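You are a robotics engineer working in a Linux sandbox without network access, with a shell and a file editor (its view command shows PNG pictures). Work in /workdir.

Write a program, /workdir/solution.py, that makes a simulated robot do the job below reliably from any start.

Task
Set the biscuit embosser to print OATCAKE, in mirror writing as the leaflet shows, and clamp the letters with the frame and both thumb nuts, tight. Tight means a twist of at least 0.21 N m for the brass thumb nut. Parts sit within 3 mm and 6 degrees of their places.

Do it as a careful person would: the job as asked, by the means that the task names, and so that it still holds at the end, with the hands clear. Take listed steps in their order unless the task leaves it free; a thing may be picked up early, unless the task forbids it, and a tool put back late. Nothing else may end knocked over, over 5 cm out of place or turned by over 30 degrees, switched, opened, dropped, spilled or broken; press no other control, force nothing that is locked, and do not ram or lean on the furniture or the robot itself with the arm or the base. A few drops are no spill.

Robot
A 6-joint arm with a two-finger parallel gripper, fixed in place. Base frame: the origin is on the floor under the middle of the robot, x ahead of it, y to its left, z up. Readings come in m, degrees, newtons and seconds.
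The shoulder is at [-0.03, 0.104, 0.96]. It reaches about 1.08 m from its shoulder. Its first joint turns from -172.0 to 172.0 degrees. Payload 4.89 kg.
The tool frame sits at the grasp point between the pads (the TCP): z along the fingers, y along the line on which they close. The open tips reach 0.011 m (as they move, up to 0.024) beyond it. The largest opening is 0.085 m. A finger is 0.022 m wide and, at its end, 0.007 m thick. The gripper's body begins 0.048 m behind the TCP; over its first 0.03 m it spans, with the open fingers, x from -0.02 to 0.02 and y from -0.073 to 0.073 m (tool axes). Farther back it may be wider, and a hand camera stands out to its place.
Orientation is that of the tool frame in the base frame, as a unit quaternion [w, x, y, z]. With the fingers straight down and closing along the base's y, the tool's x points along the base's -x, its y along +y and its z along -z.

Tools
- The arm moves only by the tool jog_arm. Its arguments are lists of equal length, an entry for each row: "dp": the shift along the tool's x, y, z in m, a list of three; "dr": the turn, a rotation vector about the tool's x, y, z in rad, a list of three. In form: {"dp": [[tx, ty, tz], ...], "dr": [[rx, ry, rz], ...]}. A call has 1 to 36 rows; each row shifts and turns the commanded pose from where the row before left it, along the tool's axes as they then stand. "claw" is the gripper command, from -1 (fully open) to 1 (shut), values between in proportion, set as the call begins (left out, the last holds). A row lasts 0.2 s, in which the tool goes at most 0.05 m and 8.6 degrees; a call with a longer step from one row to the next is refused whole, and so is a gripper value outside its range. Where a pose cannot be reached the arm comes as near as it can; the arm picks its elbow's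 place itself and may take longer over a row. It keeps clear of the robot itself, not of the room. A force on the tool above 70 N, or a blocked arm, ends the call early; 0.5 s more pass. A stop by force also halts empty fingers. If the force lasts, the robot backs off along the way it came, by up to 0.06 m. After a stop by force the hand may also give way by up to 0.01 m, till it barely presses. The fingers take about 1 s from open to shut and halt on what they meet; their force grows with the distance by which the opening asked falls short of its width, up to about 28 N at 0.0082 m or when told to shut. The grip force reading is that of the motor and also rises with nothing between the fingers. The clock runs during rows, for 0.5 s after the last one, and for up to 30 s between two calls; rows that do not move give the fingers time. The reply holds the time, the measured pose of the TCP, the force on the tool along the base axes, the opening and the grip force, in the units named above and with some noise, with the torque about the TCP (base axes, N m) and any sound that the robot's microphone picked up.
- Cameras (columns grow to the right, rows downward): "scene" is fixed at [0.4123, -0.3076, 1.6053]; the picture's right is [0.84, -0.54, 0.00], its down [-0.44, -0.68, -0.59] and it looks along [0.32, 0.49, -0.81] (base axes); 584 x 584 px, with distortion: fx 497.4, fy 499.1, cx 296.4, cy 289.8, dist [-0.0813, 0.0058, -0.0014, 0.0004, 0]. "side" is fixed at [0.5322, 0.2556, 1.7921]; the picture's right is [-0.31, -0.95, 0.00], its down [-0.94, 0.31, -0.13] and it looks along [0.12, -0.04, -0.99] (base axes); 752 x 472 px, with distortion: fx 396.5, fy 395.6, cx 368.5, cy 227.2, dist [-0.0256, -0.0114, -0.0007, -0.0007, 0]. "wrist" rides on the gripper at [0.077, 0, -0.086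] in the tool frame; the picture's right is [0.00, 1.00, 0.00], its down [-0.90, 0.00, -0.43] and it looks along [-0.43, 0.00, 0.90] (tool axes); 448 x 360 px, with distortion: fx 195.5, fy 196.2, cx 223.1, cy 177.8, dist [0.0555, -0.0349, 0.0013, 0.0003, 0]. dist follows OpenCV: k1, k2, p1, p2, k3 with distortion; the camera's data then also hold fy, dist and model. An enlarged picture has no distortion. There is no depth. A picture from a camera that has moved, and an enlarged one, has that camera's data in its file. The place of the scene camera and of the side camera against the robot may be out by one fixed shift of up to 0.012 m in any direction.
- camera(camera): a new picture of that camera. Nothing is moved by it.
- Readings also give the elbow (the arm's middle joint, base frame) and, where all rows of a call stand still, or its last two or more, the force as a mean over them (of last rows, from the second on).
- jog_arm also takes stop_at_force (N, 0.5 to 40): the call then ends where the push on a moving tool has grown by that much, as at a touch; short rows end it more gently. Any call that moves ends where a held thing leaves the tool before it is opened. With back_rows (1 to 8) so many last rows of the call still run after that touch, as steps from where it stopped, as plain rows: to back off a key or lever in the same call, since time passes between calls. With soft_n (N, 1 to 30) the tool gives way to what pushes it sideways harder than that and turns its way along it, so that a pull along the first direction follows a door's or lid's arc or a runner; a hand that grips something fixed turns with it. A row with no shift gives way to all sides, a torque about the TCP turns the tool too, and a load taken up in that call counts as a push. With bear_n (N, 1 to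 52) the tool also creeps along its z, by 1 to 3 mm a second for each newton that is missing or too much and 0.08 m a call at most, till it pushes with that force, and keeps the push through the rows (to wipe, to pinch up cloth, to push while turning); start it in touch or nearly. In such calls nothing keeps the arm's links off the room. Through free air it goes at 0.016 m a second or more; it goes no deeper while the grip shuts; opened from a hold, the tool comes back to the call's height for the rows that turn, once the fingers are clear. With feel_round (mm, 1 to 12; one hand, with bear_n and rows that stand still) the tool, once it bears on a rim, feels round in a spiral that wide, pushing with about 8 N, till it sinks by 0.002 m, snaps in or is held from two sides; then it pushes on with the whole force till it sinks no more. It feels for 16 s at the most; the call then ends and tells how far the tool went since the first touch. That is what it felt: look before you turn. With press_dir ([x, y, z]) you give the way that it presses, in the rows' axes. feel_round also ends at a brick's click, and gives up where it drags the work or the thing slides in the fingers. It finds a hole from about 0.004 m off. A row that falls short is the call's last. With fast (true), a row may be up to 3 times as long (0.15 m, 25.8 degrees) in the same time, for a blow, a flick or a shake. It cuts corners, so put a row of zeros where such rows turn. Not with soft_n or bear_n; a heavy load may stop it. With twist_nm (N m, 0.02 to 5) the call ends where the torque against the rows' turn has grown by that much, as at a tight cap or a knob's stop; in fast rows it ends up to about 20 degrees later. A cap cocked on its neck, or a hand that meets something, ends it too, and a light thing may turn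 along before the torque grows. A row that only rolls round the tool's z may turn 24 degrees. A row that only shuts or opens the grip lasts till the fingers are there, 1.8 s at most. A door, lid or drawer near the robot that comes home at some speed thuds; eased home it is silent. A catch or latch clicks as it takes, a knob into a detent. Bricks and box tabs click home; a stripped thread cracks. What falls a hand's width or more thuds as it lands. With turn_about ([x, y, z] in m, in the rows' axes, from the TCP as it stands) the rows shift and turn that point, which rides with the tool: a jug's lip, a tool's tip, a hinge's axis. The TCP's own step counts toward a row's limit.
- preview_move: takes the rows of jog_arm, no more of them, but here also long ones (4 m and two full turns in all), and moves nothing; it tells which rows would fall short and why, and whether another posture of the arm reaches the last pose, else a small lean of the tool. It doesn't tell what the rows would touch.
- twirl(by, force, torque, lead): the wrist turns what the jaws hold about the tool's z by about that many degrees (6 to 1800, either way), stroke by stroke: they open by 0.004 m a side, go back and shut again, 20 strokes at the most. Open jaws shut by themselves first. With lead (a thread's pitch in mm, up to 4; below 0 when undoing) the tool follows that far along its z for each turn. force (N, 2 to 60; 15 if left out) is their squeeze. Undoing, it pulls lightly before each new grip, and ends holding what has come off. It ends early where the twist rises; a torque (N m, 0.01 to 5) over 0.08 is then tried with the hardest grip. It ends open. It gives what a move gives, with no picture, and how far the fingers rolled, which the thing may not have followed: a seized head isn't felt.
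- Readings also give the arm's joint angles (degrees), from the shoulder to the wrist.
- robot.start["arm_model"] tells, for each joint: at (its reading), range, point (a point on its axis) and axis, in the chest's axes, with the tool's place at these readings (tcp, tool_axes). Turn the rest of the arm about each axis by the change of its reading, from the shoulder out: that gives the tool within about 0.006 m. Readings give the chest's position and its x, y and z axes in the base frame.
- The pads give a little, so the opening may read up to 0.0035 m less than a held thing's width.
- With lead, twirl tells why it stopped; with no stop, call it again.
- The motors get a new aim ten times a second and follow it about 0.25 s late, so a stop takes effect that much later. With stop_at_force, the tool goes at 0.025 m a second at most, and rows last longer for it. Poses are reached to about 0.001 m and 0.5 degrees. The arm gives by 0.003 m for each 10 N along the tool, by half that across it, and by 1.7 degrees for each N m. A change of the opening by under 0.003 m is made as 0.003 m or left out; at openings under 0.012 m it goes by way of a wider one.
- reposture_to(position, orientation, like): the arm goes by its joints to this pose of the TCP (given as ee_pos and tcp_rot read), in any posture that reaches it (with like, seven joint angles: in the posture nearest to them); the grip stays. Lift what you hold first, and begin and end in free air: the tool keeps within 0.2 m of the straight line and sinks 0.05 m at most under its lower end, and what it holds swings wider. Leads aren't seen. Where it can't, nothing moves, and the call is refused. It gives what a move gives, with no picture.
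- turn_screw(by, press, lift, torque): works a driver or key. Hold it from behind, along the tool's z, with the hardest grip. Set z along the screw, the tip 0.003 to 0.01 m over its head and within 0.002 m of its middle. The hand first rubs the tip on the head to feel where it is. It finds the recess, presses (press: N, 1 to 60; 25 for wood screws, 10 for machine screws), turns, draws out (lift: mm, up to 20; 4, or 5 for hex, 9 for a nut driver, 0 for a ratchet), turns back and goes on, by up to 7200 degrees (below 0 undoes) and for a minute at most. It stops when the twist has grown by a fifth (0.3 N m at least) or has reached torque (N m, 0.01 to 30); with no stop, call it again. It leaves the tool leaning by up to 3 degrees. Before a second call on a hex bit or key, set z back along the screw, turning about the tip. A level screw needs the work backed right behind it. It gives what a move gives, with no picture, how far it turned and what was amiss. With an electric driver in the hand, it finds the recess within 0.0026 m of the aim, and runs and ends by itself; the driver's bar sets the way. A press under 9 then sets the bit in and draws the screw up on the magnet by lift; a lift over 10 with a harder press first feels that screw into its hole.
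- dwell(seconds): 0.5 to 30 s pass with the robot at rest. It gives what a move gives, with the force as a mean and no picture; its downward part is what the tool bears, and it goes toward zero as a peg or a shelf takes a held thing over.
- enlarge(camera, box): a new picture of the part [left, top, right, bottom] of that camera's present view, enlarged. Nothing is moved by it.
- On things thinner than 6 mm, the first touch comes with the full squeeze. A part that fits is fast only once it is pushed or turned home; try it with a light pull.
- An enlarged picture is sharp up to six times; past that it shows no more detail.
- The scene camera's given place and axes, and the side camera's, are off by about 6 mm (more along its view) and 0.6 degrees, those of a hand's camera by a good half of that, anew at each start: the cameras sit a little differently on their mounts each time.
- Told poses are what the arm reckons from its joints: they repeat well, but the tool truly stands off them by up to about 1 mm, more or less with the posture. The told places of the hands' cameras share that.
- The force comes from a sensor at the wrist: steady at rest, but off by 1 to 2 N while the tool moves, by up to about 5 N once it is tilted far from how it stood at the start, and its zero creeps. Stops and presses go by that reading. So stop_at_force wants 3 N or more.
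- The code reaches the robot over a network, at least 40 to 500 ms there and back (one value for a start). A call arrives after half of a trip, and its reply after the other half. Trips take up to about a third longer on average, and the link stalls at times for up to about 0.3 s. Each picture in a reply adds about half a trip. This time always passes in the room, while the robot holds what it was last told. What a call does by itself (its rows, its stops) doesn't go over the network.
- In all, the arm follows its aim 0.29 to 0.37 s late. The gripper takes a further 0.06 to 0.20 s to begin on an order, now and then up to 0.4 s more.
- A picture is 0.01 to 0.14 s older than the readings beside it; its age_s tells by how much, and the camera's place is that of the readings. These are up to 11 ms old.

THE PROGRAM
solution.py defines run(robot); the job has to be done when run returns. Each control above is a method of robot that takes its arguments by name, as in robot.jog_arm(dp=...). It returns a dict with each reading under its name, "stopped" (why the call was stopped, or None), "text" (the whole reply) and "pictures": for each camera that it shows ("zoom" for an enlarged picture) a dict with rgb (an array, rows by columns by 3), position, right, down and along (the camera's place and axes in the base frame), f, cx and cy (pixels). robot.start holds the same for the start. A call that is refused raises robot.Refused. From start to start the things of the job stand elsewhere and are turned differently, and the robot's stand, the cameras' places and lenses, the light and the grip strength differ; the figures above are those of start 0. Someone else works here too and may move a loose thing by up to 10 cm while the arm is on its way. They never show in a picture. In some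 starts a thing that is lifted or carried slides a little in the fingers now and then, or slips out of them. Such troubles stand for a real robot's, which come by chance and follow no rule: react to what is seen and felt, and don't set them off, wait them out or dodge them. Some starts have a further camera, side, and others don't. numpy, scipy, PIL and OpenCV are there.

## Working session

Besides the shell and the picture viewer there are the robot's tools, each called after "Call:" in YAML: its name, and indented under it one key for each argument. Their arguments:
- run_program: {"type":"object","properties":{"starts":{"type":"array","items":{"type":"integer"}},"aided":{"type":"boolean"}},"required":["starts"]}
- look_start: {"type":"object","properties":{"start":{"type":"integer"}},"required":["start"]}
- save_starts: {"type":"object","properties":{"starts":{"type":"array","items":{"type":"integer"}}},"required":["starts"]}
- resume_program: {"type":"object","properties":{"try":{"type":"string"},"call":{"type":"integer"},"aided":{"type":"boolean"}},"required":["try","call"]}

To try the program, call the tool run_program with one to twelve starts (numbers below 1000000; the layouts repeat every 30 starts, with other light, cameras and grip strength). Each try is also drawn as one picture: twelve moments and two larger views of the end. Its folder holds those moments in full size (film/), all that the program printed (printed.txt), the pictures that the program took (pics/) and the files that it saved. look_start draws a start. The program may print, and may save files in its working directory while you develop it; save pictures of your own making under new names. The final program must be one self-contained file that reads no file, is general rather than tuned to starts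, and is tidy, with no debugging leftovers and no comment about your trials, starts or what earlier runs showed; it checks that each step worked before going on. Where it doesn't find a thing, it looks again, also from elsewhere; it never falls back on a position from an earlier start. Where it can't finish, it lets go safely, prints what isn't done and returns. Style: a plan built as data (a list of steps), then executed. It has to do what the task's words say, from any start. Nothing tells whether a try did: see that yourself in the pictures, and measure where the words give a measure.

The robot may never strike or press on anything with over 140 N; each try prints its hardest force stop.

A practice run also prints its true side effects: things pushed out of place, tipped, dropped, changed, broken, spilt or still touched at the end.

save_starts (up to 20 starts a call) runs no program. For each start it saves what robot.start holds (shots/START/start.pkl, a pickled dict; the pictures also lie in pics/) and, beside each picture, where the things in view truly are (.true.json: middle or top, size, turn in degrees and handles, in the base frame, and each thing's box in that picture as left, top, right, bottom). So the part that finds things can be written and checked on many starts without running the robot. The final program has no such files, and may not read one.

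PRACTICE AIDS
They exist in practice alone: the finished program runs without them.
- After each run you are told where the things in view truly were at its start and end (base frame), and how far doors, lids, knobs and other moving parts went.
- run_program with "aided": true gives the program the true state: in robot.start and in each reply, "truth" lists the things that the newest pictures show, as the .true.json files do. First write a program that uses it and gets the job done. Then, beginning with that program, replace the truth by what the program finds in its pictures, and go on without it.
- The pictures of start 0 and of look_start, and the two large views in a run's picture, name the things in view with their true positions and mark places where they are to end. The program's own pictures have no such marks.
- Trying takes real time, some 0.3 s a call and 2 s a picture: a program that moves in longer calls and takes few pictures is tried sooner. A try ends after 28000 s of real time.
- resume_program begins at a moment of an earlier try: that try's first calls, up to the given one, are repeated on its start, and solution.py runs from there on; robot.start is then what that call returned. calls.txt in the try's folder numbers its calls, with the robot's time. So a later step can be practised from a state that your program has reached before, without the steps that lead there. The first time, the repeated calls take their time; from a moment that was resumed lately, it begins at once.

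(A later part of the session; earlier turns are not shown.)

```bash
cd /workdir && sed -n 1000,1480p solution.py
```

```text
        """The body's distance from the nearest thing or fixture."""
        middle = apply(body[1], body[0].middle)
        return min((separation(body, other.body) for other in self.things + self.fixtures if other not in left_out
                    and np.linalg.norm(other.middle - middle) < body[0].radius + other.shape.radius + 0.02),
                   default=0.02)

    def hand_room(self, tool, opening, *left_out):
        """As room(), for the hand; nothing where the arm cannot reach or its wrist would be in the way."""
        if not self.linkage.reaches(tool):
            return -1.0
        wrist = self.linkage.solve(tool)[3]
        if wrist[:, 2].min() < self.level + 0.10 or any(
                other.shape.distance(apply(inverse(other.pose), wrist)).min() < 0.085 for other in self.fixtures):
            return -1.0
        return self.room((hand_shape(round(opening / MM)), tool), *left_out)

    def free_spots(self, thing, kept_clear=()):
        """Places on the board within easy reach and with room all round, the nearest to the thing first."""
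        spots = apply(self.board.pose, list(product(np.arange(-0.36, 0.37, 0.02), np.arange(-0.14, 0.15, 0.02), [0])))
        spots = spots[np.linalg.norm((spots - self.linkage.shoulder)[:, :2], axis=1) < sum(self.linkage.links) + 0.03]
        for shape, pose in [*self.bodies(thing), *kept_clear, (SHAPES["rests"], self.board.pose)]:
            spots = spots[shape.distance(apply(inverse(pose), spots + 0.01 * Z)) > 0.045]
        return spots[np.argsort(np.linalg.norm(spots - thing.middle, axis=1))]


# ---------------------------------------------------------------- getting about and looking

# Where the camera looks for the board, in the base frame: the point, the slant and the distance.
LOOKOUTS = [((0.80, 0.15, 0.75), 24, 0.62), ((0.75, -0.2, 0.75), 20, 0.7), ((0.65, 0.45, 0.75), 20, 0.7),
            ((0.55, 0.1, 0.75), 8, 0.75)]
# Views of one spot: the bearing from straight out and the slant in degrees, and the distance.
ROUND = [(-135, 42, 0.2), (-45, 42, 0.2), (45, 42, 0.2), (135, 42, 0.2)]
CALIBRATION = [(0, 5, 0.28), (-100, 28, 0.17), (0, 52, 0.18), (0, -8, 0.17), (100, 28, 0.17)]


class Scout:
    """Moves the arm about above the bench and keeps the bench up to date."""

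    def __init__(self, robot):
        self.arm = Arm(robot)
        self.linkage = self.arm.linkage
        self.bench = None
        self.held, self.hold = None, None    # the thing in the fingers and its pose in the tool frame

    def load(self, tool):
        """The bodies that move with the tool."""
        hand = [(hand_shape(round(self.arm.opening / MM)), tool)]
        return hand + ([(self.held.shape, tool @ self.hold)] if self.held else [])

    def lifted(self, tool):
        if self.bench is None:
            return tool
        sway = FRAME_SWAY if self.held and self.held.kind == "frame" else 0
        return shift(Z * max(0, self.bench.level + CRUISE + sway - lowest(self.load(tool)))) @ tool

    def passable(self, tool):
        if self.bench is None:
            return self.linkage.reaches(tool)
        return self.bench.hand_room(tool, self.arm.opening, self.held) > 4 * MM

    def route(self, goal):
        """Poses that lead up, across and down to the goal; they bow towards the robot where they must."""
        start = self.arm.aim
        turned = np.abs(np.subtract(self.linkage.split(start)[1], self.linkage.split(goal)[1]))
        count = int(max(gap(start, goal)[0] / 0.038, max(gap(start, goal)[1], turned) / (7.4 * DEG))) + 1
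        inward = -self.linkage.outward((start[:3, 3] + goal[:3, 3]) / 2)
        for bow in (0, 0.03, 0.07, 0.15):
            way = [self.lifted(shift(bow * np.sin(np.pi * share) * (inward + 0.4 * Z))
                               @ self.linkage.swing(start, goal, share)) for share in np.linspace(0, 1, count + 1)]
            if all(self.passable(pose) for pose in way[1:-1]):
                return [pose for pose, before in zip(way + [goal], [start] + way) if sum(gap(pose, before)) > 1e-4]
        raise Trouble("there is no free way for the arm")

    def travel(self, goal, opening=None):
        grip = {} if opening is None else {"claw": claw_for(opening)}
        stopped = self.arm.move(*self.route(goal), stride=0.048, rest=True, **grip)
        if stopped:
            raise Trouble(f"the arm was stopped on its way ({stopped})")
        if self.held:
            self.held.pose = self.arm.pose @ self.hold

    def view_of(self, point, half, bearing, slant, distance, yaw=None):
        """Pictures a square round the point from about that bearing and slant, or from nearer the robot."""
        outward = self.linkage.outward(point)
        bearing = np.arctan2(outward[1], outward[0]) + bearing * DEG
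        ray = heading(bearing) * np.sin(slant * DEG) - Z * np.cos(slant * DEG)
        for lean, back in product((0, 0.15, 0.3, 0.5, 0.8, 1.2), (0, 0.03, 0.06)):
            tool = self.arm.viewpoint(point, unit(ray + lean * outward), distance + back,
                                      bearing if yaw is None else yaw)
            if self.linkage.reaches(tool, 0.02) and self.passable(tool) and np.allclose(self.lifted(tool), tool):
                self.travel(tool, None if self.held else WIDEST)
                return self.arm.look(square(point, half))
        return None

    def views_of(self, point, half, stations):
        """Pictures of the point from the stations, in the order that turns the hand least."""
        if self.linkage.solve(self.arm.aim)[1] < 0:
            stations = sorted(stations, key=lambda station: -station[0])
        views = [self.view_of(point, half, *station) for station in stations]
        return [view for view in views if view]


# ---------------------------------------------------------------- taking stock

TILES = [(x, -0.19) for x in (0.375, 0.125, -0.125, -0.375)] + [(x, 0.05) for x in (-0.375, -0.125, 0.125, 0.375)]
SWEEPS = [(0, 5), (70, 28), (-70, 28)]    # the bearing and slant of each look over the tiles
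SIDEWAYS = (0.3 * MM, *SLIDING[1:])    # the play of a bed whose letters have told its place lengthwise
PITCHING = (0.5 * MM, 2 * MM, 0.01, 1e-6, 0.2, 0.02)    # the play of a frame that may hang on a stud


class Surveyor(Scout):
    """Finds the things of the job."""

    def __init__(self, robot):
        super().__init__(robot)
        self.doubtful = {"blank"}    # the kinds of things for which a look from afar is not trusted

    def survey(self):
        """Looks the whole bench over, and from other sides while something is missing."""
        if self.bench is None:
            self.first_look()
        for bearing, slant in SWEEPS:
            board = self.bench.board.pose
            views = [self.view_of(apply(board, (x, y, 0.01)), 0.14, bearing, slant, 0.37, yaw_of(board) + np.pi / 2)
                     for x, y in TILES]
            self.take_stock([view for view in views if view])
            if not self.bench.missing():
                return
        raise Trouble("not found: " + ", ".join(self.bench.missing()))

    def first_look(self):
        """Finds the board, and calibrates the camera's mount on one end of the frame."""
        lens = self.arm.lens
        for point, slant, distance in LOOKOUTS:
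            view = self.view_of(np.array(point), 0.5, 0, slant, distance, 0)
            if view is None:
                continue
            lens.balance(view)
            board = find_board(view)
            guess = None if board is None else find_frame([view], board)
            if guess is None:
                continue
            self.bench = Bench(board, self.linkage)
            views = self.views_of(apply(guess, (0.095, 0, 0.006)), 0.05, CALIBRATION)
            frame = calibrate(lens, guess, views) if len(views) > 3 else None
            if frame is not None:
                board[2, 3] = frame[2, 3] - REST_HEIGHT * MM
                return
            self.bench = None
        raise Trouble("not found: the board with the frame on it")

    def take_stock(self, views):
        bench = self.bench
        board = fit(SHAPES["board"], bench.board.pose, views, play=LEVEL, reaches=(20, 10, 5, 2))[0]
        bench.board.pose = level_pose((*board[:2, 3], bench.level), yaw_of(board))
        bench.things = [thing for thing in bench.things if thing.kind == "bed" or thing.seat is not None]
        if not bench.one("frame"):
            self.locate_frame(views)
        self.locate_bed(views)
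        self.locate_parts(RED, views)
        self.locate_parts(BRASS, views)
        if any(kind in GLYPHS for kind in bench.missing()):
            self.locate_parts(WHITE, views)
        if bench.bed:
            for thing in bench.loose_parts():
                bench.adopt(thing)

    def locate_frame(self, views):
        """The frame lies on its rests, unless it has fallen or been moved."""
        bench, shape = self.bench, SHAPES["frame"]
        guesses = [find_frame(views, bench.board.pose, height) for height in (REST_HEIGHT, 25, 3, 42)]
        guesses = [guess for guess in guesses if guess is not None]
        if not guesses:
            return
        pose, score = fit(shape, guesses[0], views, bench.bodies(bench.bed), SLIDING, (8, 4, 2, 1))
        if score < 0.7 or gap(pose, bench.frame_place)[0] > 0.015 or "frame" in self.doubtful:
            pose, score = self.inspect_frame(guesses, views)
        if score > 0.4:
            bench.things.append(Thing("frame", pose))

    def inspect_frame(self, guesses, views):
        """The frame's pose and score, from all round: it may lean on something, which does not show from above."""
        bench, shape = self.bench, SHAPES["frame"]
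        views = views + self.views_of(guesses[0][:3, 3], 0.14, [(bearing, slant, 0.28) for bearing, slant, _ in ROUND])
        pose, score = max((fit(shape, guess @ turn(X * roll * DEG), views, bench.bodies(bench.bed), FREE, (10, 5, 2, 1))
                           for guess, roll in product(guesses, (0, -32, 32))), key=lambda result: result[1])
        level = min((level_pose((*pose[:2, 3], bench.level + height), yaw_of(pose))
                     for height in (0, REST_HEIGHT * MM, FRAME_SEAT[2, 3])), key=lambda level: gap(level, pose)[0])
        return level if farthest_move(shape, level, pose) < 4 * MM else pose, score

    def locate_bed(self, views):
        """The bed is where the board is hidden, or where it was, or under the frame."""
        bench = self.bench
        guesses = [find_bed(views, bench.board.pose)]
        if bench.bed:
            guesses += [bench.bed.pose, find_frame(views, bench.board.pose, FRAME_SEAT[2, 3] / MM)]
        known = yaw_of(bench.bed.pose if bench.bed else bench.board.pose)
        guesses = [level_pose((*guess[:2, 3], bench.level), known + np.arctan(np.tan(yaw_of(guess) - known)))
                   for guess in guesses if guess is not None]
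        if not guesses:
            return
        if not bench.bed:
            bench.things.append(Thing("bed", guesses[0]))
        else:
            shape, others = bench.assembly()
            near = [view for view in views if any(view.shows(guess[:3, 3]) for guess in guesses)] or views
            bench.put_bed(max((fit(shape, guess, near, others, SLIDING, (6, 3, 1.5)) for guess in guesses),
                              key=lambda result: result[1])[0])
        close = self.bed_views()
        pose, score = self.measure_bed(close + views * (not bench.fitted()))
        if not bench.fitted():
            if score < 0.62:
                pose, score = self.measure_level(pose, score, close + views)
            if score < 0.45:
                bench.things.remove(bench.bed)
                return
        bench.put_bed(pose)
        if not bench.fitted(["frame"]):
            bench.things = [thing for thing in bench.things if thing.seat is None or self.in_place(thing, close)]

    def measure_level(self, pose, score, views):
        """Tries the empty bed higher up, in case the frame that told the board's level lay off its rests."""
        bench = self.bench
        raised, better = max((fit(bench.bed.shape, shift(Z * by * MM) @ pose, views, bench.bodies(bench.bed), LEVEL)
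                              for by in (5, 10, 15)), key=lambda result: result[1])
        if better < score + 0.08 or raised[2, 3] < bench.level + 4 * MM:
            return pose, score
        bench.board.pose[2, 3] = raised[2, 3]
        return raised, better

    def measure_bed(self, views, play=SLIDING):
        """The bed's pose and score by all that it carries; while a pocket is open, its own edges tell more closely."""
        bench, letters, reaches = self.bench, self.bench.fitted(GLYPHS), (2.5, 1.2, 0.6)
        if not letters:
            return fit_thing("bed", bench.bed.pose, views, bench.bodies(bench.bed), SLIDING, reaches)
        shape, others = bench.assembly()
        pose, score = fit(shape, bench.bed.pose, views, others, play, reaches)
        pose = level_pose((*pose[:2, 3], bench.bed.pose[2, 3]), yaw_of(pose))
        if len(letters) < len(WORD):
            others += [(letter.shape, pose @ letter.seat) for letter in letters]
            pose = max((fit(bench.bed.shape, pose @ shift(Y * by * MM), views, others, SIDEWAYS, reaches[1:])
                        for by in (0, -1, 1)), key=lambda result: result[1])[0]
        return pose, score

    def bed_views(self):
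        views = [self.view_of(apply(self.bench.bed.pose, (x, 0, 0.025)), 0.075, bearing, 25, 0.2)
                 for x, bearing in ((-0.06, 60), (0.06, -60))]
        return [view for view in views if view]

    def in_place(self, thing, views):
        """Whether the views show a fitted thing where it belongs."""
        if thing.kind == "frame":
            pose, score = fit(thing.shape, thing.pose, views, self.bench.bodies(thing), PITCHING)
            return score > 0.6 and farthest_move(thing.shape, pose, thing.pose) < 5 * MM
        pose, score = fit_thing(thing.kind, thing.pose, views, self.bench.bodies(thing), SLIDING, (2.5, 1.2, 0.6))
        distance, angle = gap(pose, thing.pose)
        return score > 0.45 and distance < 2.5 * MM and (angle < 4 * DEG or thing.kind == "nut")

    def unexplained(self, view, colour, things):
        """Where the view shows the colour, but none of the things.  WHITE is whatever hides the board."""
        if colour != WHITE:
            clouds = [thing.corners[(thing.shape.corner_colours == colour) | (thing.kind == "lump")]
                      for thing in things]
            return view.mask(colour) & ~view.covered(clouds, 3 * MM)
        pixels = np.moveaxis(np.mgrid[:view.size[1], :view.size[0]][::-1], 0, -1)
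        mask = (self.bench.inset(view.on_level(pixels, self.bench.level)) > 6 * MM) & ~view.mask(BLUE)
        mask &= ~view.covered([thing.corners for thing in things], 4 * MM)
        return cv2.morphologyEx(mask.astype(np.uint8), cv2.MORPH_OPEN, np.ones((11, 11), np.uint8)) > 0

    def locate_parts(self, colour, views):
        """Explains the patches of a colour, the largest first."""
        bench, dismissed, tried = self.bench, [], []
        height = bench.level + (0.022 if colour == RED else 0.008)
        for _ in range(2 * len(PARTS)):
            sightings = [(view, pixels, view.on_level(pixels.mean(0), height)) for view in views
                         for pixels in patches(self.unexplained(view, colour, bench.things + dismissed), 25, 2)]
            sightings = [sighting for sighting in sightings if bench.in_work_area(sighting[2])
                         and all(np.linalg.norm(sighting[2] - point) > 5 * MM for point in tried)]
            if not sightings:
                return
            view, pixels, point = max(sightings, key=lambda s: len(s[1]) * (0.1 + s[0].inside(s[1], 3).all()))
            tried.append(point)
            thing, score = identify(colour, [(view, pixels)], [other for other in views if other.shows(point)],
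                                    bench.bodies(), bench.ground_at(point))
            if score < 0.68 or thing.kind in self.doubtful or not self.stands_free(thing):
                thing = self.inspect(colour, point, thing)
            if thing:
                bench.things.append(thing)
            else:
                dismissed.append(Thing("lump", shift((*point[:2], bench.ground_at(point)))))

    def stands_free(self, thing):
        """Whether a thing is upright, and clear of the board's edge and of all that it might lean on."""
        insets = self.bench.inset(thing.corners)
        raised = shift(Z * 3 * MM) @ thing.pose
        return (is_upright(thing) and (insets.min() > 0 or insets.max() < -3 * MM)
                and self.bench.room((thing.shape, raised), thing) > 2 * MM)

    def inspect(self, colour, point, hint):
        """Identifies the thing near the point, in whatever pose, from all round."""
        bench, sightings = self.bench, []
        views = self.views_of(point, 0.04, ROUND)
        for view in views:
            sightings += [(view, pixels) for pixels in patches(self.unexplained(view, colour, bench.things), 60, 6)
                          if np.linalg.norm(pixels.mean(0) - view.project(point)) * view.pixel_size(point) < 0.032][:1]
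        if len(sightings) < 2:
            return None
        thing, score = identify(colour, sightings, views, bench.bodies(), hints=[hint])
        if score < 0.55:
            return None
        ground = bench.ground_at(thing.middle)
        if tilt_of(thing.pose) < 3 * DEG and abs(thing.pose[2, 3] - ground) < 2.5 * MM:
            upright = level_pose((*thing.pose[:2, 3], ground), yaw_of(thing.pose))
            thing.pose = fit_thing(thing.kind, upright, views, bench.bodies(), SLIDING)[0]
        return thing


# ---------------------------------------------------------------- grips

LEANS = [sign * lean for lean in (10, 20, 30, 38, 45, 52) for sign in (-1, 1)]
ENDS, SIDES, ALL_ROUND = (0, 180), (90, 270), range(0, 360, 15)    # the ways in which the fingers may close
FRAME_DEPTHS = (-5, 0), (-0.5, 4), (1.2, 6)    # each with its cost
APPROACH = 0.035    # the last stretch to a grip runs along the tool's axis


@dataclass(eq=False)
class Grip:
    tool: np.ndarray    # the tool's pose in the thing's frame
    width: float
    cost: float         # counts against the grip like so many mm less room


def grip_family(closings, width, depth, leans=(0,), offsets=(0,), base=STILL, cost=0.0):
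    """Grips that lean about the closing line, with the fingers' lowest corner at a depth (degrees and mm)."""
    grips = []
    for closing, lean, offset in product(closings, leans, offsets):
        tips = np.array([offset * np.sign(lean), 0, depth + 11 * abs(np.sin(lean * DEG))]) * MM
        tool = (base @ turn(Z * closing * DEG) @ shift(tips) @ turn(Y * lean * DEG) @ FINGERS_DOWN
                @ shift(-Z * tip_reach(width * MM)))
        grips.append(Grip(tool, width * MM, cost + abs(lean) / 20))
    return grips


def side_grips(sides, width, height):
    """Grips that come at a thing from its sides (degrees), at a height (mm) over its foot."""
    bases = [turn(Z * side * DEG) @ shift(Z * height * MM) @ turn(Y * np.pi / 2) for side in sides]
    return [grip for base in bases for grip in grip_family(ENDS, width, -6, (0, -15, 15), base=base, cost=1)]


@lru_cache(maxsize=None)
def fitting_grips(kind):
    """The grips from which a part can be fitted; the frame's are as deep as what it lies on allows."""
    if kind == "frame":
        return [grip for depth, cost in FRAME_DEPTHS for grip in grip_family(ENDS, 52, depth, cost=cost)]
    return grip_family(ALL_ROUND, 29, 4) if kind == "nut" else grip_family(ENDS, 26, 13)


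@lru_cache(maxsize=None)
def grips_for(kind):
    """All the grips by which a part can be moved."""
    grips = list(fitting_grips(kind))
    if kind == "frame":
        for (depth, cost), side in product(FRAME_DEPTHS, (-1, 1)):
            grips += grip_family(SIDES, 36, depth, (0, -15, 15), base=shift(X * side * 0.11), cost=cost + 1)
            for x in (0, -0.05, 0.05):
                grips += grip_family(ENDS, 12, depth, base=shift((x, side * 0.02, 0)), cost=cost + 1 + 10 * abs(x))
    elif kind == "nut":
        grips += grip_family(ALL_ROUND, 29, 3, LEANS, (0, -4))
        grips += grip_family(ALL_ROUND, 29, 3, LEANS, (0, -4), upside_down(NUT_HEIGHT), 1)
        grips += side_grips(ALL_ROUND, 29, 10.5)
    else:
        grips += grip_family(ENDS, 26, 12.5, LEANS, (0, 2.5)) + grip_family(SIDES, 22, 9, [0] + LEANS, cost=0.5)
        grips += grip_family(ENDS, 36, 16, LEANS, (0, 2.5), upside_down(BLOCK_HEIGHT), 1)
        grips += side_grips(ENDS, 36, 8) + side_grips(SIDES, 22, 14)
    return grips


def landings(thing):
    """The orientations that right a thing, the best first; from a small tilt it rocks upright by itself."""
    upright = [STILL] + [turn(heading(side * DEG) * 15 * DEG) for side in range(0, 360, 90)]
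    on_side = [turn(heading(side * DEG) * np.pi / 2)
               for side in (range(0, 360, 15) if thing.kind == "nut" else (90, 270))]
    return on_side if tilt_of(thing.pose) > 125 * DEG else upright


def is_steep(tool):
    """Whether the fingers point down steeply enough to work over the board."""
    return tilt_of(tool) > 124 * DEG


def grips_to_land(thing, orientations):
    return [grip for grip in grips_for(thing.kind) if any(is_steep(pose @ grip.tool) for pose in orientations)]


# ---------------------------------------------------------------- picking up and setting down

NUDGED = (2 * MM,) * 3 + (3 * DEG,) * 2 + (10 * DEG,)
# How a held thing may sit between the pads: as gripped, sunk, or slid any way.
# For each: the play of the fit, its first shifts along x and z (mm), and the score by which it must win.
HOLDS = [((MM, MM, 0.1 * MM, 0.1 * DEG, 0.1 * DEG), [(0, 0)], 0.0),
         ((0.15 * MM, 0.5 * MM, 10 * MM, 0.1 * DEG, 0.1 * DEG), [(0, -3), (0, -7)], 0.05),
         ((8 * MM, MM, 8 * MM, 0.1 * DEG, 15 * DEG), list(product((-5, 0, 5), (0, -5))), 0.12)]


class Handler(Surveyor):
    """Picks things up and sets them down."""

    def __init__(self, robot):
        super().__init__(robot)
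        self.grip, self.taken_from = None, None
        self.used = Counter()    # how often each thing's grips were tried, so that retries differ

    def above(self, tool, opening):
        """The tool pose from which the open hand comes down to a grip."""
        back = tool @ shift(-Z * APPROACH)
        return shift(Z * max(0, self.bench.level + CRUISE - lowest([(hand_shape(round(opening / MM)), back)]))) @ back

    def room_to_grip(self, thing, tool, width, opening):
        """The least room that the hand has on its way into a grip and out of it."""
        room = self.bench.hand_room(tool, width, thing)
        for pose in (tool, tool @ shift(-Z * APPROACH / 2), self.above(tool, opening), shift(Z * 0.075) @ tool):
            if room > 0:
                room = min(room, self.bench.hand_room(pose, opening, *([] if pose is tool else [thing])))
        return room

    def ways_to_grip(self, thing, grips):
        """The (grip, opening) pairs that the hand has room for, the best first."""
        ways = []
        for grip, spare in product(grips, (0.016, 0.009)):
            tool = thing.pose @ grip.tool
            if is_steep(tool):
                room = self.room_to_grip(thing, tool, grip.width, grip.width + spare)
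                merit = (min(room, 4 * MM) / MM - grip.cost - (np.pi - tilt_of(tool)) / (40 * DEG) + 50 * spare
                         - 0.2 * abs(self.linkage.solve(tool)[1]) - 1.5 * self.used[thing.kind, grip])
                ways += [(merit, grip, grip.width + spare)] if room > 0.6 * MM else []
        return [way[1:] for way in sorted(ways, key=lambda way: -way[0])]

    def views_along(self, thing):
        """Pictures of a thing from where the hand is: one of each end of a long thing, and one of the whole."""
        if thing.kind not in ("bed", "frame"):
            return [self.arm.look(square(thing.middle, 0.032))]
        ends = [apply(thing.pose, (x * MM, 0, thing.shape.middle[2])) for x in (-STUD_X, STUD_X)]
        return [self.arm.look(square(end, 0.04)) for end in ends] + [self.arm.look(thing.corners)]

    def confirm(self, thing):
        """Measures a thing again, as it may have been moved."""
        play = NUDGED if not is_upright(thing) else LEVEL if thing.kind == "frame" else SLIDING
        pose, score = fit_thing(thing.kind, thing.pose, self.views_along(thing), self.bench.bodies(thing), play)
        if score < 0.55:
            self.doubtful.add(thing.kind)
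            raise Trouble(f"the {thing.kind} is not where it was")
        thing.pose = with_x(pose, thing.pose) if thing.kind == "nut" else pose

    def close_on(self, thing, grip, opening, squeeze=0.0):
        """Comes down from above a thing and closes on it."""
        tool = thing.pose @ grip.tool
        self.arm.move(tool @ shift(-Z * APPROACH), rest=True)
        if self.arm.move(tool, stride=0.005, stop_at_force=6) and gap(self.arm.pose, tool)[0] > 3 * MM:
            self.arm.move(tool @ shift(-Z * APPROACH))
            raise Trouble(f"the fingers met something at the {thing.kind}")
        self.arm.set_opening(squeeze)
        if abs(self.arm.opening - grip.width) > 3.6 * MM:
            self.arm.set_opening(opening)
            self.arm.move(tool @ shift(-Z * APPROACH))
            raise Trouble(f"the fingers did not close on the {thing.kind} as they should")

    def pick(self, thing, grip, opening):
        self.travel(self.above(thing.pose @ grip.tool, opening), opening)
        self.confirm(thing)
        self.used[thing.kind, grip] += 1
        self.close_on(thing, grip, opening)
        miss = (inverse(thing.pose @ grip.tool) @ self.arm.pose)[:3, 3] * (1, 0, 1)
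        self.held, self.hold, self.grip, self.taken_from = thing, inverse(grip.tool @ shift(miss)), grip, thing.pose
        if self.arm.move(shift(Z * 0.012) @ self.arm.aim, stride=0.004, stop_at_force=8) and self.still_holds():
            self.release()
            raise Trouble(f"the {thing.kind} is caught on something")
        self.arm.move(self.lifted(self.arm.aim), stride=0.02)
        self.check_grip()
        self.used[thing.kind, grip] -= 1

    def still_holds(self):
```

```bash
cd /workdir && sed -n 1480,1987p solution.py
```

```text
    def still_holds(self):
        return self.held is not None and abs(self.arm.opening - self.grip.width) < 4 * MM

    def check_grip(self):
        if not self.still_holds():
            raise Trouble(f"the {self.held.kind} has slipped from the fingers")

    def measure_hold(self, views):
        """Finds how the held thing sits between the pads, in which it may have slid."""
        thing, believed = self.held, self.arm.pose @ self.hold
        is_nut, results = thing.kind == "nut", []
        guess = with_x(believed, self.arm.pose) if is_nut else believed
        for play, shifts, handicap in HOLDS:
            for x, z in shifts:
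                pose, score = fit_thing(thing.kind, guess @ shift(np.array([x, 0, z]) * MM), views, (),
                                        (*play, 0.5 if is_nut else 0.4 * DEG), (3 if handicap else 1.8, 1.2, 0.6))
                results.append((score - handicap, pose))
            if max(score for score, _ in results) > 0.8:
                break
        score, pose = max(results, key=lambda result: result[0])
        if score < 0.4:
            raise Trouble(f"the {thing.kind} cannot be made out in the fingers")
        thing.pose = with_x(pose, believed) if is_nut else pose
        self.hold = inverse(self.arm.pose) @ thing.pose

    def release(self):
        """Opens a little, draws back and rises."""
        opening = self.grip.width + 0.009
        self.arm.set_opening(opening)
        self.held = None
        self.arm.move(self.arm.aim @ shift(-Z * APPROACH), self.above(self.arm.aim, opening), stride=0.02, rest=True)

    def places_for(self, thing, hold, width, orientations, kept_clear=()):
        """Yields free places in which the hand can set the thing down from this hold; the frame's is its rests."""
        bench, now = self.bench, thing.pose @ inverse(hold)

        def nearest_first(poses):
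            return sorted(poses, key=lambda pose: gap(pose @ inverse(hold), now)[1])

        if thing.kind == "frame":
            poses = nearest_first(bench.frame_place @ spin for spin in spins_of("frame"))
        else:
            poses = (shift(spot - Z * lowest([(thing.shape, pose)])) @ pose for landing in orientations
                     if is_steep(landing @ inverse(hold))
                     for spot, pose in product(bench.free_spots(thing, kept_clear)[:60:4], nearest_first(
                         turn(Z * yaw * DEG) @ landing for yaw in range(0, 360, 30))))
        for pose in poses:
            if (self.room_to_grip(thing, pose @ inverse(hold), width, width + 0.014) > 1.5 * MM
                    and (tilt_of(pose) < 20 * DEG or self.can_be_righted(Thing(thing.kind, pose)))):
                yield pose

    def can_be_righted(self, thing):
        return bool(self.ways_to_grip(thing, grips_to_land(thing, landings(thing))))

    def set_down(self, pose):
        """Lowers the held thing till it touches, and lets go; tells whether that was at the pose."""
        thing, tool = self.held, pose @ inverse(self.hold)
        self.travel(self.lifted(tool))
        self.check_grip()
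        if not self.arm.move(shift(Z * 0.008) @ tool, stride=0.005, stop_at_force=5):
            self.arm.move(shift(-Z * 0.006) @ tool, stride=0.0015, stop_at_force=4)
        self.check_grip()
        if self.arm.pose[2, 3] > tool[2, 3] + 0.012:
            self.arm.move(self.lifted(self.arm.aim))
            return False
        self.release()
        thing.pose = pose
        if tilt_of(pose) < 20 * DEG and thing.kind != "frame":
            thing.pose = level_pose((*pose[:2, 3], self.bench.level), yaw_of(pose))
        return True

    def restage(self, thing, kept_clear=()):
        """Sets a part down on a free spot: righted, or else as it lies but where the hand can right it."""
        for orientations in (landings(thing), [shift(-thing.pose[:3, 3]) @ thing.pose]):
            for grip, opening in self.ways_to_grip(thing, grips_to_land(thing, orientations))[:40]:
                pose = next(self.places_for(thing, inverse(grip.tool), grip.width, orientations, kept_clear), None)
                if pose is not None:
                    self.pick(thing, grip, opening)
                    if not self.set_down(pose):
                        raise Trouble(f"the spot for the {thing.kind} was not free")
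                    if thing.kind != "frame":
                        self.find_again(thing)
                    return
        raise Trouble(f"there is no way to take hold of the {thing.kind}")

    def find_again(self, thing):
        """Measures a part that has just been set down, as it may have rocked or rolled."""
        self.bench.things.remove(thing)
        colour, point = BRASS if thing.kind == "nut" else RED, thing.middle
        view = self.view_of(point, 0.04, 0, 8, 0.2) if is_upright(thing) else None
        pose, score = fit_thing(thing.kind, thing.pose, [view], self.bench.bodies(), SLIDING,
                                (7, 3, 1.5, 0.6)) if view else (None, 0)
        found = Thing(thing.kind, pose) if score > 0.68 else self.inspect(colour, point, thing)
        if found is None:
            raise Trouble(f"the {thing.kind} is not where it was set down")
        self.bench.things.append(found)

    def let_go(self):
        """Frees the hand after a trouble: what it holds is set down, not dropped."""
        if self.still_holds():
            thing = self.held
            try:
                self.arm.move(self.lifted(self.arm.aim), stride=0.01)
                thing.pose = self.arm.pose @ self.hold
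                places = list(islice(self.places_for(thing, self.hold, self.grip.width, landings(thing)), 0, 40, 13))
                if any(self.set_down(pose) for pose in places + [self.taken_from]):
                    return
            except Trouble:
                pass
            if self.still_holds():
                self.arm.move(shift(-Z * (CRUISE + 0.03)) @ self.arm.aim, stride=0.004, stop_at_force=4)
                self.release()
        self.held = None
        if self.arm.opening > 0.015 and self.arm.grip_force > 10:
            self.arm.set_opening(min(self.arm.opening + 0.008, WIDEST))
        self.arm.move(self.lifted(self.arm.aim), stride=0.02)


# ---------------------------------------------------------------- the job

THREAD_PITCH = 1.3 * MM
THREAD_LENGTH = 7.2 * MM    # a nut slides down its stud to this far above its seat
NEARLY_DOWN = 2.0 * MM
SECTOR = 54 * DEG           # the letters leave the fingers this much room to turn a nut
NUT_OPENING, NUT_SQUEEZE = 0.036, 0.024
SNUG, HARD_TO_TURN, TIGHT = 0.15, 0.25, 0.36    # N m; the task asks for 0.21
TWIST_NOISE = 0.12          # N m; the most by which a single reading is out
ON_STUD = (MM, MM, 0.01, 1e-6, 1e-6, 0.5)
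CAUGHT = 2.6    # N; the frame bears on something if its push and its lever at a stud add up to more
# Where a frame that has caught is tried, in the bed's axes: first across the bed, then in two rings.
NUDGES = [radius * MM * heading(np.pi / 2 + 2 * np.pi * i / count)
          for radius, count in ((0, 1), (0.6, 2), (1.2, 6), (2.4, 10)) for i in range(count)]


def surest(twists):
    """The greatest twist that a series of readings proves: one felt twice running, or once well over the noise."""
    return max(max(twists) - TWIST_NOISE, *map(min, twists, twists[1:] + [0.0]))


class Job(Handler):
    """The steps of the plan.  Each does nothing if its work is already done."""

    # ---- the bed

    def reach_to_spare(self, bed):
        return min(self.linkage.solve(bed @ nut_seat(side) @ shift(Z * 0.08) @ FINGERS_DOWN)[2] for side in (-1, 1))

    def ready_bed(self):
        """Slides the bed a little nearer if the hand could not stand upright over its studs."""
        bench, bed = self.bench, self.bench.bed
        if self.reach_to_spare(bed.pose) > 0.010:
            return
        goal = self.nearer_place(bed)
        way = [(bed.shape, between(bed.pose, goal, share)) for share in (0, 0.33, 0.67, 1)]
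        grips = [Grip(turn(X * lean * DEG) @ shift(X * x) @ grip.tool, grip.width, abs(lean) / 3 + abs(x) * 10)
                 for grip, lean, x in product(grip_family((0, 180), 60, 6), (0, -4, 4, -8, 8), (0, -0.04, 0.04))]
        self.clear([(shape, shift(Z * 2 * MM) @ pose) for shape, pose in way[1:]], way)
        for grip, opening in self.ways_to_grip(bed, grips):
            if bench.hand_room(goal @ grip.tool, opening, bed) > 0:
                self.travel(self.above(bed.pose @ grip.tool, opening), opening)
                self.track_bed(self.views_along(bed))
                self.close_on(bed, grip, opening, grip.width - 0.006)
                self.arm.move(goal @ grip.tool, stride=0.003, stop_at_force=30)
                bench.put_bed(level_pose((*(self.arm.pose @ inverse(grip.tool))[:2, 3], bench.level), yaw_of(goal)))
                self.grip = grip
                self.release()
                self.track_bed(self.bed_views())
                break
        if self.reach_to_spare(bed.pose) < 0.007:
            raise Trouble("the bed is out of reach")

    def nearer_place(self, bed):
        """The least slide and turn that bring the bed within reach and push nothing that must stay."""
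        bench, inward = self.bench, -self.linkage.outward(bed.middle)
        raised, movable = shift(Z * 0.006), bench.loose_parts() + bench.fitted() + [bed]
        movable.remove(bench.one("frame"))
        moves = sorted(product(np.arange(0, 0.046, 0.003), np.arange(-24, 25, 4) * DEG),
                       key=lambda move: move[0] + 0.06 * abs(move[1]))
        for wanted, (slide, angle) in product((0.018, 0.011), moves):
            goal = shift(slide * inward) @ bed.pose @ turn(Z * angle)
            if self.reach_to_spare(goal) > wanted and bench.room((bed.shape, raised @ goal), *movable) > 4 * MM:
                return goal
        raise Trouble("there is no room to bring the bed nearer")

    def track_bed(self, views, play=SLIDING):
        pose, score = self.measure_bed(views, play)
        if score < 0.43:
            raise Trouble("the bed is not where it was")
        self.bench.put_bed(pose)

    def clear(self, bodies, kept_clear=()):
        """Moves loose parts out of the way of the bodies."""
        for thing in self.bench.loose_parts():
            if thing.kind != "frame" and any(separation(body, thing.body) < 1.5 * MM for body in bodies):
                self.restage(thing, kept_clear)

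    # ---- fitting the parts

    def take(self, kind, seat):
        """Picks a part of this kind up in a grip that it can be fitted from, by way of other grips if need be."""
        bench = self.bench
        for _ in range(5):
            parts = [thing for thing in bench.loose_parts() if thing.kind == kind]
            if not parts and bench.one("blank"):
                self.restage(bench.one("blank"))
                continue
            for thing in sorted(parts, key=lambda thing: gap(thing.pose, bench.bed.pose @ seat)[0]):
                ways = self.ways_to_grip(thing, fitting_grips(kind))
                if ways:
                    self.pick(thing, *ways[0])
                    return
            if not parts:
                break
            self.restage(parts[0])
        raise Trouble(f"the {kind} could not be taken")

    def held_seat(self, seat):
        """The seat, turned as the held part's symmetry allows so that the fingers close across the bed."""
        seats = [seat @ spin for spin in spins_of(self.held.kind)]
        seats = [pose for pose in seats if abs((pose @ inverse(self.hold))[1, 1]) > np.cos(7.6 * DEG)] or seats
        return min(seats, key=lambda pose: gap(self.bench.bed.pose @ pose @ inverse(self.hold), self.arm.aim)[1])

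    def sight(self, seat):
        """Hovers by the seat, measures the bed and the held part, and gives the tool pose that fits it."""
        bench, thing = self.bench, self.held
        aside = {"frame": 0.05, "nut": 0.015}.get(thing.kind, 0) * -self.linkage.outward(bench.bed.middle)
        self.travel(shift(aside + Z * 0.018 * (thing.kind == "nut"))
                    @ self.lifted(bench.bed.pose @ seat @ inverse(self.hold)))
        self.check_grip()
        close = self.views_along(thing)
        self.measure_hold(close)
        goal = bench.bed.pose @ seat
        if thing.kind == "frame":
            self.track_bed(self.views_along(bench.bed), LEVEL)
        else:
            close = [self.arm.look(square(goal[:3, 3] + Z * 0.01, 0.045))]
            self.track_bed(close + [self.arm.look(bench.bed.corners)])
        goal = bench.bed.pose @ seat
        if thing.kind == "nut":
            stud, score = fit(SHAPES["stud"], shift((*goal[:2, 3], bench.level + STUD_TOP * MM)), close,
                              [thing.body], (MM, MM, 1e-7, 1e-6, 1e-6, 1e-6), (1.5, 0.8, 0.5))
            goal[:2, 3] = stud[:2, 3] if score > 0.4 else goal[:2, 3]
        tool = goal @ inverse(self.hold)
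        overhang = abs((inverse(self.grip.tool) - self.hold)[0, 3])
        if np.pi - tilt_of(tool) > 12 * DEG or (thing.kind in GLYPHS and overhang > 4 * MM):
            raise Trouble(f"the {thing.kind} has slid too far in the fingers")
        return tool

    def hover(self, tool, entry):
        """Comes down to a little above where the held part begins to enter; tells whether the way was free."""
        self.arm.move(self.lifted(tool), rest=True)
        if self.arm.move(shift(Z * (entry + 0.005)) @ tool, stride=0.005, stop_at_force=6):
            return False
        self.arm.settle(shift(Z * (entry + 0.004)) @ tool)
        return True

    def lower(self, tool, slack, feel):
        """Lowers a block or a nut, and may feel round for its way where it catches."""
        arm = self.arm
        arm.move(shift(-Z * 0.003) @ tool, stride=0.002, stop_at_force=6)
        for push in [dict(bear_n=8)] + [dict(bear_n=5, feel_round=4), dict(bear_n=8)] * 2 * feel:
            self.check_grip()
            if arm.pose[2, 3] - tool[2, 3] < slack:
                return
            arm.rows([STILL] * 4, **push)

    def ease_down(self, tool, entry):
        """Feels the frame past the studs and the blocks in small steps, as a caught end soon swings it in the pads."""
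        arm, bed = self.arm, self.bench.bed.pose

        def felt():
            arm.rows([STILL] * 2)
            self.check_grip()
            return np.array([arm.force[2], arm.torque @ bed[:3, 1] / (STUD_X * MM)])

        zero = felt()
        for height in np.arange(entry - 2 * MM, 11 * MM, -2 * MM):
            for nudged in [shift(bed[:3, :3] @ nudge) @ tool for nudge in NUDGES]:
                stopped = arm.move(shift(Z * height) @ nudged, stop_at_force=12)
                push, lever = felt() - zero
                if not stopped and push + abs(lever) < CAUGHT:
                    tool = nudged
                    break
            else:
                return
        arm.move(shift(-Z * 0.003) @ tool, stride=0.002, stop_at_force=6)

    def fit_part(self, kind, seat, entry, slack=2.5 * MM):
        """Brings a part to its seat, which it begins to enter at this height above it."""
        bench = self.bench
        if bench.at_seat(kind, seat):
            return None
        goal = bench.bed.pose @ seat
        grip = fitting_grips(kind)[0]
        self.clear([(SHAPES[kind], shift(Z * by) @ goal) for by in (0, 0.02)]
                   + [(hand_shape(round(grip.width / MM) + 4), goal @ grip.tool)])
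        self.take(kind, seat)
        thing, seat = self.held, self.held_seat(seat)
        for feel in (False, True, True, True):
            tool = self.sight(seat)
            free = self.hover(tool, entry)
            if free and kind == "frame":
                self.ease_down(tool, entry)
            elif free:
                self.lower(tool, slack, feel)
            self.check_grip()
            miss = (self.arm.pose - tool)[:3, 3]
            if miss[2] < slack:
                thing.seat = seat
                bench.put_bed(shift(miss * (1, 1, 0)) @ bench.bed.pose)
                self.release()
                return thing
            self.arm.move(self.lifted(self.arm.aim), stride=0.01, rest=True)
        raise Trouble(f"the {kind} would not go in")

    def set_block(self, place):
        block = self.fit_part(WORD[place], pocket_seat(place), (POCKET_RIM - POCKET_FLOOR) * MM)
        if block:
            views = self.views_along(block)
            self.track_bed(views + [self.arm.look(self.bench.bed.corners)])
            self.check_seat(block, views)

    def check_letters(self):
        if self.bench.fitted(["frame"]):
            return
        views = self.bed_views()
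        self.track_bed(views)
        for block in self.bench.fitted(GLYPHS):
            self.check_seat(block, views)

    def check_seat(self, thing, views):
        if not self.in_place(thing, views):
            thing.seat = None
            raise Trouble(f"the {thing.kind} does not sit in its place")

    def lay_frame(self):
        frame = self.bench.one("frame")
        if frame.seat is None:
            hand = hand_shape(64), frame.pose @ fitting_grips("frame")[0].tool
            self.clear([hand], [hand, frame.body])
        frame = self.fit_part("frame", FRAME_SEAT, (STUD_TOP - POCKET_FLOOR - FOOT_HEIGHT) * MM, 6.5 * MM)
        if frame:
            self.check_seat(frame, self.views_along(frame))

    # ---- the nuts

    def put_nut(self, side):
        seat = shift(Z * THREAD_LENGTH) @ nut_seat(side)
        self.fit_part("nut", seat, STUD_TOP * MM - seat[2, 3], 4 * MM)

    def stroke_start(self, nut):
        """The tool pose, closing nearly across the bed, from which a nut is turned."""
        tips = self.bench.bed.pose @ shift((*nut.seat[:2, 3], 0.037 + tip_reach(0.029)))
        tools = [tips @ turn(Z * (flip + SECTOR / 2)) @ FINGERS_DOWN for flip in (0, np.pi)]
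        return min(tools, key=lambda tool: gap(tool, self.arm.aim)[1] + 9 * (not all(
            self.linkage.reaches(tool @ turn(Z * by)) for by in (0, SECTOR))))

    def measure_nut(self, nut):
        """Looks at a nut on its stud from above; gives its height over its seat."""
        bench = self.bench
        self.travel(self.above(self.stroke_start(nut), NUT_OPENING), NUT_OPENING)
        views = [self.arm.look(square(nut.middle, 0.035))]
        self.track_bed(views + [self.arm.look(bench.bed.corners)])
        pose, score = max((fit_thing("nut", shift(Z * by * MM) @ nut.pose, views, bench.bodies(nut),
                                     ON_STUD, (3, 1.5, 0.6)) for by in (-3, 0, 3)), key=lambda result: result[1])
        if score < 0.55:
            nut.seat = None
            raise Trouble("a nut is not on its stud")
        nut.seat = inverse(bench.bed.pose) @ pose
        nut.pose = pose
        return nut.seat[2, 3] - nut_seat(1)[2, 3]

    def reach_round(self, nut):
        """Lowers the open fingers round a nut that has just been measured."""
        start = self.stroke_start(nut)
        self.arm.move(start @ shift(-Z * 0.02), rest=True)
        if self.arm.move(start, stride=0.004, stop_at_force=6):
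            raise Trouble("the fingers met something beside a nut")
        return start

    def swing_back(self, start):
        """Opens and returns to the start of a stroke."""
        self.arm.roll(rotation_vector(inverse(self.arm.aim) @ start)[2], 23 * DEG, claw=claw_for(NUT_OPENING))
        if sum(gap(self.arm.aim, start)) > 1e-4:
            self.arm.move(start)

    def run_down(self, side):
        """Spins a nut down to a little above the frame, which one tight nut alone would lever up."""
        nut, stopped = self.bench.at_seat("nut", nut_seat(side)), None
        for _ in range(5):
            height = 0 if nut.twist else self.measure_nut(nut)
            if height < NEARLY_DOWN + (1.5 if stopped else 0.5) * MM:
                return
            start = self.reach_round(nut)
            turns = min((height - NEARLY_DOWN) / THREAD_PITCH, 4)
            for count in range(round(turns * 2 * np.pi / SECTOR)):
                press = dict(bear_n=4) if count < 3 and height > THREAD_LENGTH - 2 * MM else dict(twist_nm=0.13)
                stopped = self.arm.roll(SECTOR, 19 * DEG, claw=claw_for(NUT_SQUEEZE), **press)
                self.swing_back(start)
                if stopped and "twist_nm" in press:
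                    break
                nut.seat = shift(-Z * THREAD_PITCH * SECTOR / (2 * np.pi)) @ nut.seat
        raise Trouble("a nut does not run down its stud")

    def turn_until(self, nut, twist):
        """Turns a nut until the wrist, at rest, feels this twist (N m) or long feels no more; gives what it felt."""
        arm, felt = self.arm, [0.0]

        def enough():
            return surest(felt) >= twist or sum(value > HARD_TO_TURN for value in felt) > 20

        self.measure_nut(nut)
        start = self.reach_round(nut)
        for _ in range(30):
            zero = np.mean([arm.rows([STILL] * 2) or arm.torque[2] for _ in range(2)])
            arm.set_opening(0)
            if nut.twist or felt[-1] > SNUG or arm.roll(SECTOR, 6 * DEG, twist_nm=0.11):
                while rotation_vector(inverse(start) @ arm.aim)[2] < SECTOR and not enough():
                    arm.rows([turn(Z * (2 if max(nut.twist, felt[-1]) >= SNUG else 5) * DEG), STILL, STILL])
                    felt.append(arm.torque[2] - zero)
            self.swing_back(start)
            if enough():
                return surest(felt)
        raise Trouble("a nut does not come tight")

    def touch_down(self, side):
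        """Turns the first nut onto the frame and a little back, so that the frame can be drawn down flat."""
        if any(nut.twist for nut in self.bench.fitted(["nut"])):
            return
        self.turn_until(self.bench.at_seat("nut", nut_seat(side)), SNUG)
        start = self.arm.aim
        for _ in range(2):
            self.swing_back(start @ turn(Z * SECTOR))
            self.arm.roll(-SECTOR, 10 * DEG, claw=1.0)
        self.swing_back(start)

    def tighten(self, side, twist):
        nut = self.bench.at_seat("nut", nut_seat(side))
        if nut.twist < twist:
            nut.twist = self.turn_until(nut, twist)

    # ---- the end

    def check_result(self):
        nuts = self.bench.fitted(["nut"])
        for nut in nuts:
            if self.measure_nut(nut) > NEARLY_DOWN + 0.5 * MM or nut.twist < HARD_TO_TURN:
                nut.twist = 0
                raise Trouble("a nut is not tight on the frame")
        views = self.bed_views()
        self.track_bed(views)
        for thing in self.bench.fitted([*WORD, "frame"]):
            if not self.in_place(thing, views):
                raise Trouble(f"the {thing.kind} is not seen in its place")
        print(f"{WORD} is set and clamped; the nuts took {nuts[0].twist:.2f} and {nuts[1].twist:.2f} N m")

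    def stand_clear(self):
        point = self.arm.aim[:3, 3]
        self.travel(shift(0.12 * (Z - self.linkage.outward(point))) @ self.lifted(self.arm.aim))


# ---------------------------------------------------------------- the plan

TRIES, ALL_TRIES = 7, 22    # for one step and for the whole job


@dataclass(frozen=True)
class Step:
    title: str
    action: str
    arguments: tuple = ()


def make_plan():
    """The leaflet's order: T, A, O, then E, K, A, C, the frame and the two nuts."""
    sides = {1: "right", -1: "left"}
    plan = [Step("bring the bed within reach", "ready_bed")]
    plan += [Step(f"set letter {place + 1}, {WORD[place]}", "set_block", (place,)) for place in (2, 1, 0, 6, 5, 4, 3)]
    plan += [Step("check the letters", "check_letters"), Step("lay the frame over the letters", "lay_frame")]
    for side, name in sides.items():
        plan += [Step(f"put the {name} nut on its stud", "put_nut", (side,)),
                 Step(f"run the {name} nut down", "run_down", (side,))]
    plan += [Step("bring the left nut onto the frame", "touch_down", (-1,))]
    plan += [Step(f"turn the {sides[side]} nut to {twist} N m", "tighten", (side, twist))
             for side, twist in ((1, SNUG), (-1, SNUG), (1, TIGHT), (-1, TIGHT))]
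    return plan + [Step("check the result", "check_result")]


def run(robot):
    job, plan = Job(robot), make_plan()
    failures, done = Counter(), 0
    while done < len(plan) and max(failures.values(), default=0) < TRIES and sum(failures.values()) < ALL_TRIES:
        try:
            job.survey()
            done = 0
            for step in plan:
                getattr(job, step.action)(*step.arguments)
                done += 1
        except (Trouble, robot.Refused) as trouble:
            print(f"Trouble at '{plan[done].title}': {trouble}")
            failures[done] += 1
            job.let_go()
    try:
        job.stand_clear()
    except (Trouble, robot.Refused) as trouble:
        print(f"The hand could not be drawn back: {trouble}")
    for step in plan[done:]:
        print("Not done:", step.title)
```

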